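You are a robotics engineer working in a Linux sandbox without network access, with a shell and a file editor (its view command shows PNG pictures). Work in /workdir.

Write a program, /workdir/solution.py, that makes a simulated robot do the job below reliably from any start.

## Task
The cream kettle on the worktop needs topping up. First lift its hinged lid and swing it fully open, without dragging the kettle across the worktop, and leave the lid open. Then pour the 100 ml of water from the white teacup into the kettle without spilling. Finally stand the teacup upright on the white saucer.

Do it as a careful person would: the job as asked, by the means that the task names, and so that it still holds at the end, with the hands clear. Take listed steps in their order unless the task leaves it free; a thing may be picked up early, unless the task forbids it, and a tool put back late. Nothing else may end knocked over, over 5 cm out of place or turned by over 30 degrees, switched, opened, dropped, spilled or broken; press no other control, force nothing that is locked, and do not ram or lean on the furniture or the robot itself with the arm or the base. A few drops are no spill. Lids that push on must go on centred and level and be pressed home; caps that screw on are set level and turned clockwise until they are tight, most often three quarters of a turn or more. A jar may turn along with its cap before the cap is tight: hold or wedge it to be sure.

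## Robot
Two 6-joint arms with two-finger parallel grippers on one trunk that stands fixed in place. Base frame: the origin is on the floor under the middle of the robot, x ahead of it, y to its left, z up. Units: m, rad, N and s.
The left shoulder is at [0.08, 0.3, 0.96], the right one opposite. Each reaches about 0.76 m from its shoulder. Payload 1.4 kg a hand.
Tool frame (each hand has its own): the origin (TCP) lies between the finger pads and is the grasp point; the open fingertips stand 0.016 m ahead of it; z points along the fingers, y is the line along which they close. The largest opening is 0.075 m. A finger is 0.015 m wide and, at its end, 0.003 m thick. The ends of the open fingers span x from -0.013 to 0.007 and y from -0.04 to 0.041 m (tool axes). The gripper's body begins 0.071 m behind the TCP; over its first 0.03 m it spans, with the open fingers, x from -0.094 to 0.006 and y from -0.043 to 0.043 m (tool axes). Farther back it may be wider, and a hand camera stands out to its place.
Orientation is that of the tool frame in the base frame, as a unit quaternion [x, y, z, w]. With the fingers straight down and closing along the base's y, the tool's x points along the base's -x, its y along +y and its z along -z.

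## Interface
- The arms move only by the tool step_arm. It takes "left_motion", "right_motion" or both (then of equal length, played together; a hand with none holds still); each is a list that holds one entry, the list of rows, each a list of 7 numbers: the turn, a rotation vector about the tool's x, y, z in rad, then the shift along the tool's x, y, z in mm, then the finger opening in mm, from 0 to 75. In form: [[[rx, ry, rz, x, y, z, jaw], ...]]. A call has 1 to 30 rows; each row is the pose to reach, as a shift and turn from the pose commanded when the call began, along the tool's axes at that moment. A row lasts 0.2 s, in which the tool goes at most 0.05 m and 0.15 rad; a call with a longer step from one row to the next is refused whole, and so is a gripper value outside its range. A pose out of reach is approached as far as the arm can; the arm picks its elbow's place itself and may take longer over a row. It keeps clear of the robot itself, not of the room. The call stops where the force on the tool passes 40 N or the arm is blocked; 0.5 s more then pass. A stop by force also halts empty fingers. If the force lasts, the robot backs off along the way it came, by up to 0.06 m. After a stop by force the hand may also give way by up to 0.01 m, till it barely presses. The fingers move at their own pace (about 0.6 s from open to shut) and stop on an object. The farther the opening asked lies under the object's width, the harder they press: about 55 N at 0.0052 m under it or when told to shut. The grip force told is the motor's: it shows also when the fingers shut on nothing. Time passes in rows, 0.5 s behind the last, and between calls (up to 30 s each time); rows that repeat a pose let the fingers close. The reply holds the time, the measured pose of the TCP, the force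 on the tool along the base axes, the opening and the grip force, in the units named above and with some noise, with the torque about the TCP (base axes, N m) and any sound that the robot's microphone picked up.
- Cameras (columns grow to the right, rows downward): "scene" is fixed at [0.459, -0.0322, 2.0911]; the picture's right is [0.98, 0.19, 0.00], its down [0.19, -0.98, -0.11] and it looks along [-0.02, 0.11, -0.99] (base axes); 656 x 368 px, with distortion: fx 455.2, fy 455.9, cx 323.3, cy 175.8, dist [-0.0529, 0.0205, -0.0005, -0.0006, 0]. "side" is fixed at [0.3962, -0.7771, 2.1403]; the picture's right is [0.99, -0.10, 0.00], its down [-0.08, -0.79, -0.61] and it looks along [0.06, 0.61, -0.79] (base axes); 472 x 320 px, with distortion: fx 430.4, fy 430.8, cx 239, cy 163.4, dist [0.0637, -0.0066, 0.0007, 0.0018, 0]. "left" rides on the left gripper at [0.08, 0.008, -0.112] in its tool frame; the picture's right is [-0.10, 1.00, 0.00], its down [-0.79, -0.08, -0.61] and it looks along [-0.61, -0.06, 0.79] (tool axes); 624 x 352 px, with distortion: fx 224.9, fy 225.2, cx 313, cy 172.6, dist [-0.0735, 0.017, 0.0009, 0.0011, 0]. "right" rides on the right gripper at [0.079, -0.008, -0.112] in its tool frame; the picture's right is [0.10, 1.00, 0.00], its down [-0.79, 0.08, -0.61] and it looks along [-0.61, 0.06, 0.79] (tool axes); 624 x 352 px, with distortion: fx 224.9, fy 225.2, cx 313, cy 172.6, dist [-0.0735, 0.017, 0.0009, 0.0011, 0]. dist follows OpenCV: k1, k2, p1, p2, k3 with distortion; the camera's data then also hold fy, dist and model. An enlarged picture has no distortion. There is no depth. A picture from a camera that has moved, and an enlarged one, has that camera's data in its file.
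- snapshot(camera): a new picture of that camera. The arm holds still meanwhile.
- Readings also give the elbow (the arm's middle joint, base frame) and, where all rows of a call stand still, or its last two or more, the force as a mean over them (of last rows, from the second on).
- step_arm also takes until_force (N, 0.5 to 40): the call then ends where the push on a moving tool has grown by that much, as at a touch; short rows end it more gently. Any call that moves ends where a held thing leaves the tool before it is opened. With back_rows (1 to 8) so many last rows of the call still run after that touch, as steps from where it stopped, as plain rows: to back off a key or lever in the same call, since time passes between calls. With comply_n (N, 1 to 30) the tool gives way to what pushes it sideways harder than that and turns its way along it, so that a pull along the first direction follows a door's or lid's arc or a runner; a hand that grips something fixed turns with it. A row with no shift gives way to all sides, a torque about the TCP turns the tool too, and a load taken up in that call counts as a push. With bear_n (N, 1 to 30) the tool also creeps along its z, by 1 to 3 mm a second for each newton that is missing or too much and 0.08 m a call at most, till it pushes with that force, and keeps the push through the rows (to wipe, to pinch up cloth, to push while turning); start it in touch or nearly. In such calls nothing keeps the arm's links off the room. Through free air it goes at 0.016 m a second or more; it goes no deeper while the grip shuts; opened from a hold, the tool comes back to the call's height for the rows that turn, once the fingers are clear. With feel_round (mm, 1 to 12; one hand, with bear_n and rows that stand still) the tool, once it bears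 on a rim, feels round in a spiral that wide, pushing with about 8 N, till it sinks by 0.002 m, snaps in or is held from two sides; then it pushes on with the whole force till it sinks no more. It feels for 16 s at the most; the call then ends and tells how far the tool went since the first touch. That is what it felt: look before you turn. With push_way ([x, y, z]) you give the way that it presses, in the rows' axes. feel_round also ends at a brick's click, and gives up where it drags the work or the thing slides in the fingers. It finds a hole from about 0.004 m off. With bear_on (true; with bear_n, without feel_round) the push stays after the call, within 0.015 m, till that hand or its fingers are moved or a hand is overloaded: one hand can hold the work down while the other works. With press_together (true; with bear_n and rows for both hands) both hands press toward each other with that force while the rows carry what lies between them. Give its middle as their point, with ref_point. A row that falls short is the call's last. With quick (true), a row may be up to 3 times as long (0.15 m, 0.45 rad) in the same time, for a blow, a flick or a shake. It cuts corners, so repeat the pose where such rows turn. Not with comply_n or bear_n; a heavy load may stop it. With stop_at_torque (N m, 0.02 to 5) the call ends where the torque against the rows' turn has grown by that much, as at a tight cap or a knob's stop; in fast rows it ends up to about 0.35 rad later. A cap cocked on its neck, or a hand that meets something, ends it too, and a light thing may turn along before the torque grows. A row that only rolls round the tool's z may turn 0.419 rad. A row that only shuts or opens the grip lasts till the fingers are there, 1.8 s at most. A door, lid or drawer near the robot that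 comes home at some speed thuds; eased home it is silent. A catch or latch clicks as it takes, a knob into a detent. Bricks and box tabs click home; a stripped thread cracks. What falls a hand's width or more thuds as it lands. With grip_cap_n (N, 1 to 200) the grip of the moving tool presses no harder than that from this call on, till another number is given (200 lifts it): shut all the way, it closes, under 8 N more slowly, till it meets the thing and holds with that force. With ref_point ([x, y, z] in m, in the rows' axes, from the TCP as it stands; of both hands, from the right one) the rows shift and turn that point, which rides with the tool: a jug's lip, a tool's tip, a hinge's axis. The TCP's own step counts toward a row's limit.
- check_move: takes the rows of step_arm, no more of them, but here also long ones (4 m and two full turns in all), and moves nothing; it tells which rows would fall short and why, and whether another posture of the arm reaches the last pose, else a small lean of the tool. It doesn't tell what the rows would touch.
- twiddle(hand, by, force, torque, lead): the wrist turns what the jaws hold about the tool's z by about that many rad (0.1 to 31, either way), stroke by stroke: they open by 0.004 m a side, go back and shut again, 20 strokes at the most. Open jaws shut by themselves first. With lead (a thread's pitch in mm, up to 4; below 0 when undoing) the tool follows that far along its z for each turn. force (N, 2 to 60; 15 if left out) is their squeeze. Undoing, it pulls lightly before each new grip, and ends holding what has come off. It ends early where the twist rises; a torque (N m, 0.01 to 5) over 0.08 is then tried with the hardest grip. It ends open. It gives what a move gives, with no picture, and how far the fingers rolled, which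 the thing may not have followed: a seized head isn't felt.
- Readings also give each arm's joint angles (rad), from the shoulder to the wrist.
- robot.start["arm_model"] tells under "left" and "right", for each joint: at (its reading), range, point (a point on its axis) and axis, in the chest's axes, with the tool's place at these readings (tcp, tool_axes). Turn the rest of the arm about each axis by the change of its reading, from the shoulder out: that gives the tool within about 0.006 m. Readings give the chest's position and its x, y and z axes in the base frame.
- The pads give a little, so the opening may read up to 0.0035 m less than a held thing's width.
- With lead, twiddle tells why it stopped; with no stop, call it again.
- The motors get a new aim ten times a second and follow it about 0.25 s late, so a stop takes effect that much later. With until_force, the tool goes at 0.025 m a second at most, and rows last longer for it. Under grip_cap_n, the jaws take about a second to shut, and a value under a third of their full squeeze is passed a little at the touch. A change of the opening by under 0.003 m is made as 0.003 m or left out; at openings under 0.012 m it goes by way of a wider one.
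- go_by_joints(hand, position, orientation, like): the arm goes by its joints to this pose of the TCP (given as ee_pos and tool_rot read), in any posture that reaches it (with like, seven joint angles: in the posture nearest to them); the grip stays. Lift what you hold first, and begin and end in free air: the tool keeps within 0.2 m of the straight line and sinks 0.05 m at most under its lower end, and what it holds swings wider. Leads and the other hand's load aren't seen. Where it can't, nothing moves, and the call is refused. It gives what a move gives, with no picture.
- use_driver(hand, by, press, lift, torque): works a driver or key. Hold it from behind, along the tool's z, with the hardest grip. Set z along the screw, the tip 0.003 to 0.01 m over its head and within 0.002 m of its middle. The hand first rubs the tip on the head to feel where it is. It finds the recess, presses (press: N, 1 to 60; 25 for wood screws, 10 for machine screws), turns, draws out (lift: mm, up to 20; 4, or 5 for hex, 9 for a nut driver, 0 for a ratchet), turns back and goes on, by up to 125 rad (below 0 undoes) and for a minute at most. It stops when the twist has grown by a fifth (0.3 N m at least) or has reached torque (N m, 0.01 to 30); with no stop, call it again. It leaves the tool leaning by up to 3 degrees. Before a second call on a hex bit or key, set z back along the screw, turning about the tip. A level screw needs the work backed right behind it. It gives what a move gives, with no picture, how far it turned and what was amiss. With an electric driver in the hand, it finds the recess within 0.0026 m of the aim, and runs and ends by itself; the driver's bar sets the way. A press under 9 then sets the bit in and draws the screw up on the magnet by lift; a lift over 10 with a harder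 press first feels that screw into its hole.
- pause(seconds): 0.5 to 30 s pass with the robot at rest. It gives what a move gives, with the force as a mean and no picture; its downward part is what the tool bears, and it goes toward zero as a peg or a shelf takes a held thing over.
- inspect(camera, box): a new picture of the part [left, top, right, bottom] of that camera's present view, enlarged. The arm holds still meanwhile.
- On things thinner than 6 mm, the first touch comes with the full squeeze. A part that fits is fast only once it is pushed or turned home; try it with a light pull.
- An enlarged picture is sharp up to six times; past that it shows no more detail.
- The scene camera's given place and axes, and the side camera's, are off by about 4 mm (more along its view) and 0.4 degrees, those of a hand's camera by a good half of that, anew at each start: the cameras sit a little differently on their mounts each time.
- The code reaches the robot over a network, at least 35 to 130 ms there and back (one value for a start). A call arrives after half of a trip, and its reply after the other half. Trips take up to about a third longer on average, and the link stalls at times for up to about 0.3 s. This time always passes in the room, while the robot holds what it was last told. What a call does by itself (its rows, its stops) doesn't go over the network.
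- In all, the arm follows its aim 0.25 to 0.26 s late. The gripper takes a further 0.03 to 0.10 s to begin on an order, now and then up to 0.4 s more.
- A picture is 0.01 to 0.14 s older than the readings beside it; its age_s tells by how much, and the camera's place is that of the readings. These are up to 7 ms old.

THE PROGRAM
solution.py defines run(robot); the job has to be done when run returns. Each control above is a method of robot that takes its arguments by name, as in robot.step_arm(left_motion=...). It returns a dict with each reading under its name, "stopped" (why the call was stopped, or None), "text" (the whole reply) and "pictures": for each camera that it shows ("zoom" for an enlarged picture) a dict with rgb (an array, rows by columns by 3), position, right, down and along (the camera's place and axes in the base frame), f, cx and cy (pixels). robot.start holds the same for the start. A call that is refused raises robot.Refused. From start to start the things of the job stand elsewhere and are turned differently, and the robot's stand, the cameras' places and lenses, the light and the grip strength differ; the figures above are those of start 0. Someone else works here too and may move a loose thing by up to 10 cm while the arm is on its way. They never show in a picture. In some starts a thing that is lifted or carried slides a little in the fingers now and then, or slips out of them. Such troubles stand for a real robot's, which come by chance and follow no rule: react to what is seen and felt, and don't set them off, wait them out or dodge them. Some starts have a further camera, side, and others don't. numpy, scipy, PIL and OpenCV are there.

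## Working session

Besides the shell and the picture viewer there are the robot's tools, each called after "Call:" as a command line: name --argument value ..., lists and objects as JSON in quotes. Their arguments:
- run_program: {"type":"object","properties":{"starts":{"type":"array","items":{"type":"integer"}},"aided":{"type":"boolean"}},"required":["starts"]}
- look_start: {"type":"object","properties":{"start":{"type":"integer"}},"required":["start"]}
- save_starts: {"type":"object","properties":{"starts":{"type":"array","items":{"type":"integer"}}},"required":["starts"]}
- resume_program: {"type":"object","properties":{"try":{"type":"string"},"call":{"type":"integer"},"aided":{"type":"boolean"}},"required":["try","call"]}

Start 0 reads:
time: 0.0
left_ee_pos: [0.303, 0.3023, 0.8945]
left_tool_rot: [0.0, 1.0, 0.004, -0.004]
left_contact_force: [0.1, -0.1, -0.8]
left_ft_torque: [0.02, 0.01, 0.0]
left_width: 0.075
left_finger_force: 0.1
left_joint angles: [-0.003, 0.122, 0.0, 2.042, 0.984, 1.578, -0.005]
left_elbow: [0.112, 0.2999, 1.2221]
right_ee_pos: [0.3072, -0.2978, 0.8845]
right_tool_rot: [-0.004, 1.0, 0.004, 0.004]
right_contact_force: [0.9, 0.1, -0.1]
right_ft_torque: [0.05, 0.01, 0.05]
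right_width: 0.075
right_finger_force: 0.1
right_joint angles: [0.005, 0.14, 0.0, 2.065, 0.932, 1.562, -0.003]
right_elbow: [0.1168, -0.3, 1.221]
chest position: [-0.0, -0.0, 0.9599]
chest axes: [[1.0, 0.0, 0.0], [0.0, 1.0, 0.0], [0.0, 0.0, 1.0]]
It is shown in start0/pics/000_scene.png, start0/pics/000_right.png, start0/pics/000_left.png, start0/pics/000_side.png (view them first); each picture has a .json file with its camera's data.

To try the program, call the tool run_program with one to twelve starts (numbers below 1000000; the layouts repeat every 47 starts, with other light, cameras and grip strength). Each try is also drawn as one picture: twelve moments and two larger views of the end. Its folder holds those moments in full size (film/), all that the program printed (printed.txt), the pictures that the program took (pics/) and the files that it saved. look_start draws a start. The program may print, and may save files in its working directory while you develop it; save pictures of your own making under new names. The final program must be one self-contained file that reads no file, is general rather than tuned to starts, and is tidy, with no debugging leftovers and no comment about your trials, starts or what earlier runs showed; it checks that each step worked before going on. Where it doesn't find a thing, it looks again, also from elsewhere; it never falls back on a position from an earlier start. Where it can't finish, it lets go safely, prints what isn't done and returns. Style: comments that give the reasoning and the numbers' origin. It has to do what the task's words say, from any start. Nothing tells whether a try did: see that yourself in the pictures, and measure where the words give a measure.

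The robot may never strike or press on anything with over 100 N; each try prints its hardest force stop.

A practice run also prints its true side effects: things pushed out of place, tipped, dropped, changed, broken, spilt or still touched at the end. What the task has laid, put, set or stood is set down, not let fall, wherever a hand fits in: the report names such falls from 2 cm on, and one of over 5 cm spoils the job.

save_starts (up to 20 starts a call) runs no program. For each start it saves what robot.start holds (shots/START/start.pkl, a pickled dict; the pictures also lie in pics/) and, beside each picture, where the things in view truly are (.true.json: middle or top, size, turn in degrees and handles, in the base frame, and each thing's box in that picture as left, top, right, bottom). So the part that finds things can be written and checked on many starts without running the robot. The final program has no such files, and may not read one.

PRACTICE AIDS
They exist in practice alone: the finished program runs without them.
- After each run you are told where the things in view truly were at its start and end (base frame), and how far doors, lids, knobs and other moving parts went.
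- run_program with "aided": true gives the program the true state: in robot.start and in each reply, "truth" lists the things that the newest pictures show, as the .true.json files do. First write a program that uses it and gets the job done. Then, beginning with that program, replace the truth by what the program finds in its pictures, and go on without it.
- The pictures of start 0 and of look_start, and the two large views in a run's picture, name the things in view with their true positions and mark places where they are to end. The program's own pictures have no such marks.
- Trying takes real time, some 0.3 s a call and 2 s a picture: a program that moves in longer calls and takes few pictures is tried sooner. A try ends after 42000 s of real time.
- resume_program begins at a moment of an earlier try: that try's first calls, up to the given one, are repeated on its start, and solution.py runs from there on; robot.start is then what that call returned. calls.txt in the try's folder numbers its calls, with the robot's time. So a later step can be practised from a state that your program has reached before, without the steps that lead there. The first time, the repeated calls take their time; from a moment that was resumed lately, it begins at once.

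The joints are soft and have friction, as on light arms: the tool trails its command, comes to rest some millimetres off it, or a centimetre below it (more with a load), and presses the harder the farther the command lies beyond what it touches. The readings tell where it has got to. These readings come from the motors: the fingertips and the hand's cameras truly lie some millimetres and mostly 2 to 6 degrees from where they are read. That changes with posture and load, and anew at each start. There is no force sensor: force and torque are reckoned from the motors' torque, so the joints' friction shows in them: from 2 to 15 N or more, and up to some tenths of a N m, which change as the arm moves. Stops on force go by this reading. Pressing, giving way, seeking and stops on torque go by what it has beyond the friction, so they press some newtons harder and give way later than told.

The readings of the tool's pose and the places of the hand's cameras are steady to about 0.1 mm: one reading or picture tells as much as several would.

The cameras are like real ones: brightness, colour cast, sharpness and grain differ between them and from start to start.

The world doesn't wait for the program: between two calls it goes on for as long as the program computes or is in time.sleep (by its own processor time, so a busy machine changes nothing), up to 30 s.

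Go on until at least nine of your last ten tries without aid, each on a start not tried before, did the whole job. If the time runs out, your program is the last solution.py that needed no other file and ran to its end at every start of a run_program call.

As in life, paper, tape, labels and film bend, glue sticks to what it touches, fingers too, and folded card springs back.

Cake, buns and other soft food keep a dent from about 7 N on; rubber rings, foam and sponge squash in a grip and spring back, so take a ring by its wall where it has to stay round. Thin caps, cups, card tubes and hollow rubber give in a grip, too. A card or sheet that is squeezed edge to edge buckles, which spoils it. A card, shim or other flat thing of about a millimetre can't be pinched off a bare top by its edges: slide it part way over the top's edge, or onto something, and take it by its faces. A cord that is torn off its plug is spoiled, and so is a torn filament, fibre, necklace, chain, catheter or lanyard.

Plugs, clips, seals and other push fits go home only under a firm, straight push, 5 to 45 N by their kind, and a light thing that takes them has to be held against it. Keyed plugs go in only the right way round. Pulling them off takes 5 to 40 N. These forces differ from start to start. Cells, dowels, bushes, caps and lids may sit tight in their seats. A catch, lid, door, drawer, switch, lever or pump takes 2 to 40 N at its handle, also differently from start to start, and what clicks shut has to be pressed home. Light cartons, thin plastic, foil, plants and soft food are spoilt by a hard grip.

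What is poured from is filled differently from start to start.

```bash
cd /workdir; ls -laR . | head -50; cat start0/pics/*.json; nproc; python3 -V
```

```text
.:
total 16
drwxr-xr-x  4 agent agent 4096 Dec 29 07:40 .
drwxr-xr-x 22 root  root  4096 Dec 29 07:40 ..
drwxr-xr-x  2 agent agent 4096 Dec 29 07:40 pics
drwxr-xr-x  3 agent agent 4096 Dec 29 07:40 start0

./pics:
total 8
drwxr-xr-x 2 agent agent 4096 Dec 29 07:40 .
drwxr-xr-x 4 agent agent 4096 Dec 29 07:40 ..

./start0:
total 12
drwxr-xr-x 3 agent agent 4096 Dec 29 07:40 .
drwxr-xr-x 4 agent agent 4096 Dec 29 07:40 ..
drwxr-xr-x 2 agent agent 4096 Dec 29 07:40 pics

./start0/pics:
total 1108
drwxr-xr-x 2 agent agent   4096 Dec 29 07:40 .
drwxr-xr-x 3 agent agent   4096 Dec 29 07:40 ..
-rw-r--r-- 1 agent agent    274 Jan  1  1970 000_left.json
-rw-r--r-- 1 agent agent 269909 Jan  1  1970 000_left.png
-rw-r--r-- 1 agent agent    275 Jan  1  1970 000_right.json
-rw-r--r-- 1 agent agent 281659 Jan  1  1970 000_right.png
-rw-r--r-- 1 agent agent    277 Jan  1  1970 000_scene.json
-rw-r--r-- 1 agent agent 338080 Jan  1  1970 000_scene.png
-rw-r--r-- 1 agent agent    277 Jan  1  1970 000_side.json
-rw-r--r-- 1 agent agent 214644 Jan  1  1970 000_side.png
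{"position": [0.2261, 0.3109, 1.0079], "right": [0.0976, 0.9953, 0.004], "down": [0.7937, -0.0801, 0.603], "along": [0.6004, -0.0557, -0.7978], "f": 224.9, "cx": 313.0, "cy": 172.6, "fy": 225.2, "dist": [-0.0735, 0.017, 0.0009, 0.0011, 0], "model": "radial", "age_s": 0.041}{"position": [0.2268, -0.3072, 0.9963], "right": [-0.1061, 0.9944, 0.0062], "down": [0.7843, 0.0799, 0.6153], "along": [0.6113, 0.0702, -0.7883], "f": 224.9, "cx": 313.0, "cy": 172.6, "fy": 225.2, "dist": [-0.0735, 0.017, 0.0009, 0.0011, 0], "model": "radial", "age_s": 0.02}{"position": [0.459, -0.0322, 2.0911], "right": [0.9816, 0.1909, 0.0], "down": [0.1897, -0.9756, -0.1103], "along": [-0.0211, 0.1083, -0.9939], "f": 455.2, "cx": 323.3, "cy": 175.8, "fy": 455.9, "dist": [-0.0529, 0.0205, -0.0005, -0.0006, 0], "model": "radial", "age_s": 0.082}{"position": [0.3962, -0.7771, 2.1403], "right": [0.9949, -0.1009, 0.0], "down": [-0.0798, -0.7863, -0.6127], "along": [0.0618, 0.6096, -0.7903], "f": 430.4, "cx": 239.0, "cy": 163.4, "fy": 430.8, "dist": [0.0637, -0.0066, 0.0007, 0.0018, 0], "model": "radial", "age_s": 0.076}2
Python 3.13.15
```

View /workdir/start0/pics/000_scene.png

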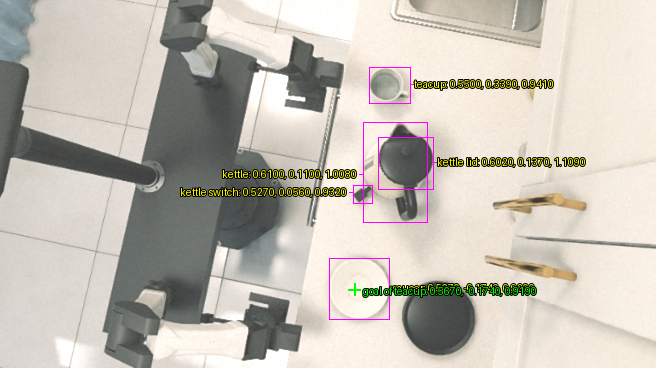

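View /workdir/start0/pics/000_side.png

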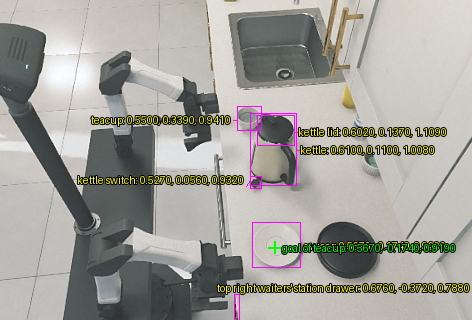

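View /workdir/start0/pics/000_left.png

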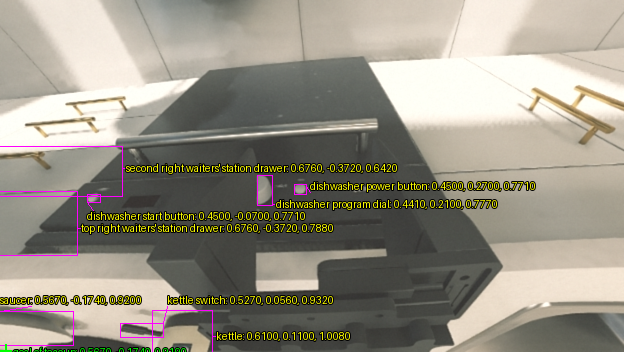

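View /workdir/start0/pics/000_right.png

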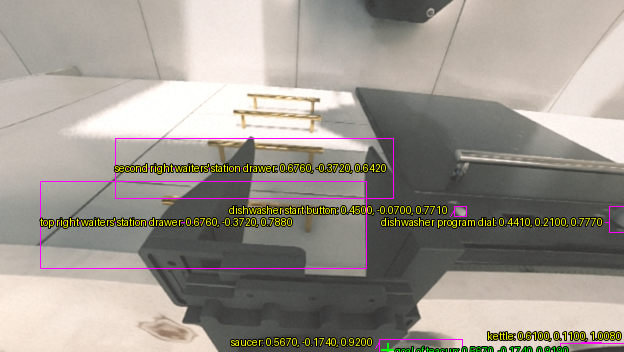

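Call:
save_starts --starts '[0,1,2,3,4,5,6,7,8,9,10,11,12,13,14,15,16,17,18,19]'

```text
shots/0: start.pkl, pics/000_scene.true.json, pics/000_right.true.json, pics/000_left.true.json, pics/000_side.true.json
shots/1: start.pkl, pics/000_scene.true.json, pics/000_right.true.json, pics/000_left.true.json, pics/000_side.true.json
shots/2: start.pkl, pics/000_scene.true.json, pics/000_right.true.json, pics/000_left.true.json, pics/000_side.true.json
shots/3: start.pkl, pics/000_scene.true.json, pics/000_right.true.json, pics/000_left.true.json, pics/000_side.true.json
shots/4: start.pkl, pics/000_scene.true.json, pics/000_right.true.json, pics/000_left.true.json, pics/000_side.true.json
shots/5: start.pkl, pics/000_scene.true.json, pics/000_right.true.json, pics/000_left.true.json, pics/000_side.true.json
shots/6: start.pkl, pics/000_scene.true.json, pics/000_right.true.json, pics/000_left.true.json, pics/000_side.true.json
shots/7: start.pkl, pics/000_scene.true.json, pics/000_right.true.json, pics/000_left.true.json, pics/000_side.true.json
shots/8: start.pkl, pics/000_scene.true.json, pics/000_right.true.json, pics/000_left.true.json, pics/000_side.true.json
shots/9: start.pkl, pics/000_scene.true.json, pics/000_right.true.json, pics/000_left.true.json, pics/000_side.true.json
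shots/10: start.pkl, pics/000_scene.true.json, pics/000_right.true.json, pics/000_left.true.json, pics/000_side.true.json
shots/11: start.pkl, pics/000_scene.true.json, pics/000_right.true.json, pics/000_left.true.json, pics/000_side.true.json
shots/12: start.pkl, pics/000_scene.true.json, pics/000_right.true.json, pics/000_left.true.json, pics/000_side.true.json
shots/13: start.pkl, pics/000_scene.true.json, pics/000_right.true.json, pics/000_left.true.json, pics/000_side.true.json
shots/14: start.pkl, pics/000_scene.true.json, pics/000_right.true.json, pics/000_left.true.json, pics/000_side.true.json
shots/15: start.pkl, pics/000_scene.true.json, pics/000_right.true.json, pics/000_left.true.json, pics/000_side.true.json
shots/16: start.pkl, pics/000_scene.true.json, pics/000_right.true.json, pics/000_left.true.json, pics/000_side.true.json
shots/17: start.pkl, pics/000_scene.true.json, pics/000_right.true.json, pics/000_left.true.json, pics/000_side.true.json
shots/18: start.pkl, pics/000_scene.true.json, pics/000_right.true.json, pics/000_left.true.json, pics/000_side.true.json
shots/19: start.pkl, pics/000_scene.true.json, pics/000_right.true.json, pics/000_left.true.json, pics/000_side.true.json
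```

```bash
cd /workdir; ls -R shots/0; cat shots/0/pics/000_scene.true.json; echo; cat shots/0/pics/000_side.true.json; python3 -c "
import pickle
d=pickle.load(open('shots/0/start.pkl','rb'))
for k,v in d.items():
    if k=='pictures':
        for c,p in v.items(): print(c,{a:(b if a!='rgb' else b.shape) for a,b in p.items()})
    else: print(k,v)
"
```

```text
shots/0:
pics
start.pkl

shots/0/pics:
000_left.json
000_left.png
000_left.true.json
000_right.json
000_right.png
000_right.true.json
000_scene.json
000_scene.png
000_scene.true.json
000_side.json
000_side.png
000_side.true.json
{"time_s": 0.0, "things": [{"name": "kettle lid", "centre": [0.602, 0.137, 1.109], "handles": [[0.596, 0.152, 1.132]], "moves": "turns", "axis": [0.94, 0.33, 0.0], "pivot": [0.62, 0.082, 1.109], "now": -0.0, "shut_open": [0.0, 82.0], "box": [378, 137, 433, 189]}, {"name": "teacup", "centre": [0.55, 0.339, 0.941], "size": [0.112, 0.086, 0.062], "yaw": -11.0, "tilt": 0, "foot_top_z": [0.91, 0.972], "handles": [[0.601, 0.329, 0.95]], "box": [369, 67, 410, 103]}, {"name": "kettle", "centre": [0.61, 0.11, 1.008], "size": [0.219, 0.156, 0.196], "yaw": -71.0, "tilt": 0, "foot_top_z": [0.91, 1.106], "handles": [[0.642, 0.022, 1.023]], "box": [363, 122, 427, 222]}, {"name": "saucer", "centre": [0.567, -0.174, 0.92], "size": [0.15, 0.148, 0.02], "yaw": 169.0, "tilt": 0, "foot_top_z": [0.91, 0.93], "box": [329, 258, 389, 319]}, {"name": "dishwasher power button", "centre": [0.45, 0.27, 0.771], "handles": [[0.448, 0.27, 0.771]], "moves": "slides", "axis": [1.0, 0.0, 0.0], "now": -0.0, "shut_open": [0.0, 0.002]}, {"name": "dishwasher program dial", "centre": [0.441, 0.21, 0.777], "handles": [[0.438, 0.21, 0.777]], "moves": "turns", "axis": [1.0, 0.0, 0.0], "pivot": [0.452, 0.21, 0.777], "now": 0.0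, "shut_open": [0.0, 240.0]}, {"name": "dishwasher start button", "centre": [0.45, -0.07, 0.771], "handles": [[0.448, -0.07, 0.771]], "moves": "slides", "axis": [1.0, 0.0, 0.0], "now": -0.0, "shut_open": [0.0, 0.002]}, {"name": "kettle switch", "centre": [0.527, 0.056, 0.932], "handles": [[0.524, 0.052, 0.936]], "moves": "turns", "axis": [0.76, -0.65, 0.0], "pivot": [0.553, 0.085, 0.932], "now": -0.0, "shut_open": [0.0, 14.0], "box": [353, 185, 372, 203]}, {"name": "top right waiters' station drawer", "centre": [0.676, -0.372, 0.788], "handles": [[0.43, -0.372, 0.805]], "moves": "slides", "axis": [-1.0, 0.0, 0.0], "now": 0.0, "shut_open": [0.0, 0.475]}, {"name": "second right waiters' station drawer", "centre": [0.676, -0.372, 0.642], "handles": [[0.43, -0.372, 0.659]], "moves": "slides", "axis": [-1.0, 0.0, 0.0], "now": 0.0, "shut_open": [0.0, 0.475]}]}
{"time_s": 0.0, "things": [{"name": "kettle lid", "centre": [0.602, 0.137, 1.109], "handles": [[0.596, 0.152, 1.132]], "moves": "turns", "axis": [0.94, 0.33, 0.0], "pivot": [0.62, 0.082, 1.109], "now": -0.0, "shut_open": [0.0, 82.0], "box": [257, 115, 294, 145]}, {"name": "teacup", "centre": [0.55, 0.339, 0.941], "size": [0.112, 0.086, 0.062], "yaw": -11.0, "tilt": 0, "foot_top_z": [0.91, 0.972], "handles": [[0.601, 0.329, 0.95]], "box": [237, 106, 261, 130]}, {"name": "kettle", "centre": [0.61, 0.11, 1.008], "size": [0.219, 0.156, 0.196], "yaw": -71.0, "tilt": 0, "foot_top_z": [0.91, 1.106], "handles": [[0.642, 0.022, 1.023]], "box": [250, 113, 296, 185]}, {"name": "saucer", "centre": [0.567, -0.174, 0.92], "size": [0.15, 0.148, 0.02], "yaw": 169.0, "tilt": 0, "foot_top_z": [0.91, 0.93], "box": [252, 222, 300, 267]}, {"name": "dishwasher power button", "centre": [0.45, 0.27, 0.771], "handles": [[0.448, 0.27, 0.771]], "moves":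 "slides", "axis": [1.0, 0.0, 0.0], "now": -0.0, "shut_open": [0.0, 0.002]}, {"name": "dishwasher program dial", "centre": [0.441, 0.21, 0.777], "handles": [[0.438, 0.21, 0.777]], "moves": "turns", "axis": [1.0, 0.0, 0.0], "pivot": [0.452, 0.21, 0.777], "now": 0.0, "shut_open": [0.0, 240.0]}, {"name": "dishwasher start button", "centre": [0.45, -0.07, 0.771], "handles": [[0.448, -0.07, 0.771]], "moves": "slides", "axis": [1.0, 0.0, 0.0], "now": -0.0, "shut_open": [0.0, 0.002]}, {"name": "kettle switch", "centre": [0.527, 0.056, 0.932], "handles": [[0.524, 0.052, 0.936]], "moves": "turns", "axis": [0.76, -0.65, 0.0], "pivot": [0.553, 0.085, 0.932], "now": -0.0, "shut_open": [0.0, 14.0], "box": [250, 176, 261, 188]}, {"name": "top right waiters' station drawer", "centre": [0.676, -0.372, 0.788], "handles": [[0.43, -0.372, 0.805]], "moves": "slides", "axis": [-1.0, 0.0, 0.0], "now": 0.0, "shut_open": [0.0, 0.475], "box": [234, 294, 239, 328]}, {"name": "second right waiters' station drawer", "centre": [0.676, -0.372, 0.642], "handles": [[0.43, -0.372, 0.659]], "moves": "slides", "axis": [-1.0, 0.0, 0.0], "now": 0.0, "shut_open": [0.0, 0.475]}]}stopped None
text time: 0.0
left_ee_pos: [0.303, 0.3023, 0.8945]
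left_tool_rot: [0.0, 1.0, 0.004, -0.004]
left_contact_force: [0.1, -0.1, -0.8]
left_ft_torque: [0.02, 0.01, 0.0]
left_width: 0.075
left_finger_force: 0.1
left_joint angles: [-0.003, 0.122, 0.0, 2.042, 0.984, 1.578, -0.005]
left_elbow: [0.112, 0.2999, 1.2221]
right_ee_pos: [0.3072, -0.2978, 0.8845]
right_tool_rot: [-0.004, 1.0, 0.004, 0.004]
right_contact_force: [0.9, 0.1, -0.1]
right_ft_torque: [0.05, 0.01, 0.05]
right_width: 0.075
right_finger_force: 0.1
right_joint angles: [0.005, 0.14, 0.0, 2.065, 0.932, 1.562, -0.003]
right_elbow: [0.1168, -0.3, 1.221]
chest position: [-0.0, -0.0, 0.9599]
chest axes: [[1.0, 0.0, 0.0], [0.0, 1.0, 0.0], [0.0, 0.0, 1.0]]
time 0.0
left_ee_pos [0.303, 0.3023, 0.8945]
left_tool_rot [0.0, 1.0, 0.004, -0.004]
left_contact_force [0.1, -0.1, -0.8]
left_ft_torque [0.02, 0.01, 0.0]
left_width 0.075
left_finger_force 0.1
left_joint angles [-0.003, 0.122, 0.0, 2.042, 0.984, 1.578, -0.005]
left_elbow [0.112, 0.2999, 1.2221]
right_ee_pos [0.3072, -0.2978, 0.8845]
right_tool_rot [-0.004, 1.0, 0.004, 0.004]
right_contact_force [0.9, 0.1, -0.1]
right_ft_torque [0.05, 0.01, 0.05]
right_width 0.075
right_finger_force 0.1
right_joint angles [0.005, 0.14, 0.0, 2.065, 0.932, 1.562, -0.003]
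right_elbow [0.1168, -0.3, 1.221]
chest position [-0.0, -0.0, 0.9599]
chest axes [[1.0, 0.0, 0.0], [0.0, 1.0, 0.0], [0.0, 0.0, 1.0]]
scene {'position': array([ 0.459 , -0.0322,  2.0911]), 'right': array([0.9816, 0.1909, 0.    ]), 'down': array([ 0.1897, -0.9756, -0.1103]), 'along': array([-0.0211,  0.1083, -0.9939]), 'f': 455.2, 'cx': 323.3, 'cy': 175.8, 'fy': 455.9, 'dist': array([-0.0529,  0.0205, -0.0005, -0.0006,  0.    ]), 'model': 'radial', 'age_s': 0.082, 'rgb': (368, 656, 3)}
right {'position': array([ 0.2268, -0.3072,  0.9963]), 'right': array([-0.1061,  0.9944,  0.0062]), 'down': array([0.7843, 0.0799, 0.6153]), 'along': array([ 0.6113,  0.0702, -0.7883]), 'f': 224.9, 'cx': 313.0, 'cy': 172.6, 'fy': 225.2, 'dist': array([-0.0735,  0.017 ,  0.0009,  0.0011,  0.    ]), 'model': 'radial', 'age_s': 0.02, 'rgb': (352, 624, 3)}
left {'position': array([0.2261, 0.3109, 1.0079]), 'right': array([0.0976, 0.9953, 0.004 ]), 'down': array([ 0.7937, -0.0801,  0.603 ]), 'along': array([ 0.6004, -0.0557, -0.7978]), 'f': 224.9, 'cx': 313.0, 'cy': 172.6, 'fy': 225.2, 'dist': array([-0.0735,  0.017 ,  0.0009,  0.0011,  0.    ]), 'model': 'radial', 'age_s': 0.041, 'rgb': (352, 624, 3)}
side {'position': array([ 0.3962, -0.7771,  2.1403]), 'right': array([ 0.9949, -0.1009,  0.    ]), 'down': array([-0.0798, -0.7863, -0.6127]), 'along': array([ 0.0618,  0.6096, -0.7903]), 'f': 430.4, 'cx': 239.0, 'cy': 163.4, 'fy': 430.8, 'dist': array([ 0.0637, -0.0066,  0.0007,  0.0018,  0.    ]), 'model': 'radial', 'age_s': 0.076, 'rgb': (320, 472, 3)}
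arm_model {'left': {'at': [-0.00436, 0.12287, 0.0, 2.04256, 0.98419, 1.57743, -0.00489], 'range': [[-2.58309, 3.01942], [-1.53589, 2.05949], [0.0, 0.0], [0.03491, 3.05433], [-1.53589, 1.53589], [0.03491, 3.10669], [-2.05949, 2.05949]], 'point': [[0.06, 0.3, -0.0409], [0.08, 0.3001, 0.0], [0.08, 0.3001, 0.0], [0.1124, 0.3002, 0.262], [0.3489, 0.3012, 0.1745], [0.3878, 0.3014, 0.1001], [0.348, 0.3015, 0.0652]], 'axis': [[0.0, 0.0, -1.0], [-0.0043, 1.0, 0.0], [0.0, 0.0, 0.0], [-0.0043, 1.0, 0.0], [-0.0043, 1.0, 0.0], [1.0, 0.0043, -0.0081], [0.0081, -0.0066, 0.9999]], 'slides': [False, False, False, False, False, False, False], 'tcp': [0.303, 0.3024, -0.0655], 'tool_axes': [[-1.0, 0.0005, 0.0081], [0.0006, 1.0, 0.0066], [-0.0081, 0.0066, -0.9999]]}, 'right': {'at': [0.00436, 0.13893, 0.0, 2.06472, 0.93183, 1.56259, -0.00384], 'range': [[-2.58309, 3.01942], [-1.53589, 2.05949], [0.0, 0.0], [0.03491, 3.05433], [-1.53589, 1.53589], [0.03491, 3.10669], [-2.05949, 2.05949]], 'point': [[0.06, -0.3, -0.0409], [0.08, -0.2999, 0.0], [0.08, -0.2999, 0.0], [0.1165, -0.2997, 0.2615], [0.3496, -0.2987, 0.165], [0.3896, -0.2985, 0.0912], [0.3503, -0.2984, 0.0557]], 'axis': [[0.0, 0.0, 1.0], [-0.0044, 1.0, 0.0], [0.0, 0.0, 0.0], [-0.0044, 1.0, 0.0], [-0.0044, 1.0, 0.0], [-1.0, -0.0044, -0.0063], [0.0062, 0.0083, -0.9999]], 'slides': [False, False, False, False, False, False, False], 'tcp': [0.3071, -0.2977, -0.0756], 'tool_axes': [[-0.9999, -0.0083, -0.0063], [-0.0084, 0.9999, 0.0082], [0.0062, 0.0083, -0.9999]]}}
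```

Call:
save_starts --starts '[20,21,22,23,24,25,26,27,28,29,30,31,32,33,34,35,36,37,38,39]'

```text
shots/20: start.pkl, pics/000_scene.true.json, pics/000_right.true.json, pics/000_left.true.json, pics/000_side.true.json
shots/21: start.pkl, pics/000_scene.true.json, pics/000_right.true.json, pics/000_left.true.json, pics/000_side.true.json
shots/22: start.pkl, pics/000_scene.true.json, pics/000_right.true.json, pics/000_left.true.json, pics/000_side.true.json
shots/23: start.pkl, pics/000_scene.true.json, pics/000_right.true.json, pics/000_left.true.json, pics/000_side.true.json
shots/24: start.pkl, pics/000_scene.true.json, pics/000_right.true.json, pics/000_left.true.json, pics/000_side.true.json
shots/25: start.pkl, pics/000_scene.true.json, pics/000_right.true.json, pics/000_left.true.json, pics/000_side.true.json
shots/26: start.pkl, pics/000_scene.true.json, pics/000_right.true.json, pics/000_left.true.json, pics/000_side.true.json
shots/27: start.pkl, pics/000_scene.true.json, pics/000_right.true.json, pics/000_left.true.json, pics/000_side.true.json
shots/28: start.pkl, pics/000_scene.true.json, pics/000_right.true.json, pics/000_left.true.json, pics/000_side.true.json
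shots/29: start.pkl, pics/000_scene.true.json, pics/000_right.true.json, pics/000_left.true.json, pics/000_side.true.json
shots/30: start.pkl, pics/000_scene.true.json, pics/000_right.true.json, pics/000_left.true.json, pics/000_side.true.json
shots/31: start.pkl, pics/000_scene.true.json, pics/000_right.true.json, pics/000_left.true.json, pics/000_side.true.json
shots/32: start.pkl, pics/000_scene.true.json, pics/000_right.true.json, pics/000_left.true.json, pics/000_side.true.json
shots/33: start.pkl, pics/000_scene.true.json, pics/000_right.true.json, pics/000_left.true.json, pics/000_side.true.json
shots/34: start.pkl, pics/000_scene.true.json, pics/000_right.true.json, pics/000_left.true.json, pics/000_side.true.json
shots/35: start.pkl, pics/000_scene.true.json, pics/000_right.true.json, pics/000_left.true.json, pics/000_side.true.json
shots/36: start.pkl, pics/000_scene.true.json, pics/000_right.true.json, pics/000_left.true.json, pics/000_side.true.json
shots/37: start.pkl, pics/000_scene.true.json, pics/000_right.true.json, pics/000_left.true.json, pics/000_side.true.json
shots/38: start.pkl, pics/000_scene.true.json, pics/000_right.true.json, pics/000_left.true.json, pics/000_side.true.json
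shots/39: start.pkl, pics/000_scene.true.json, pics/000_right.true.json, pics/000_left.true.json, pics/000_side.true.json
```

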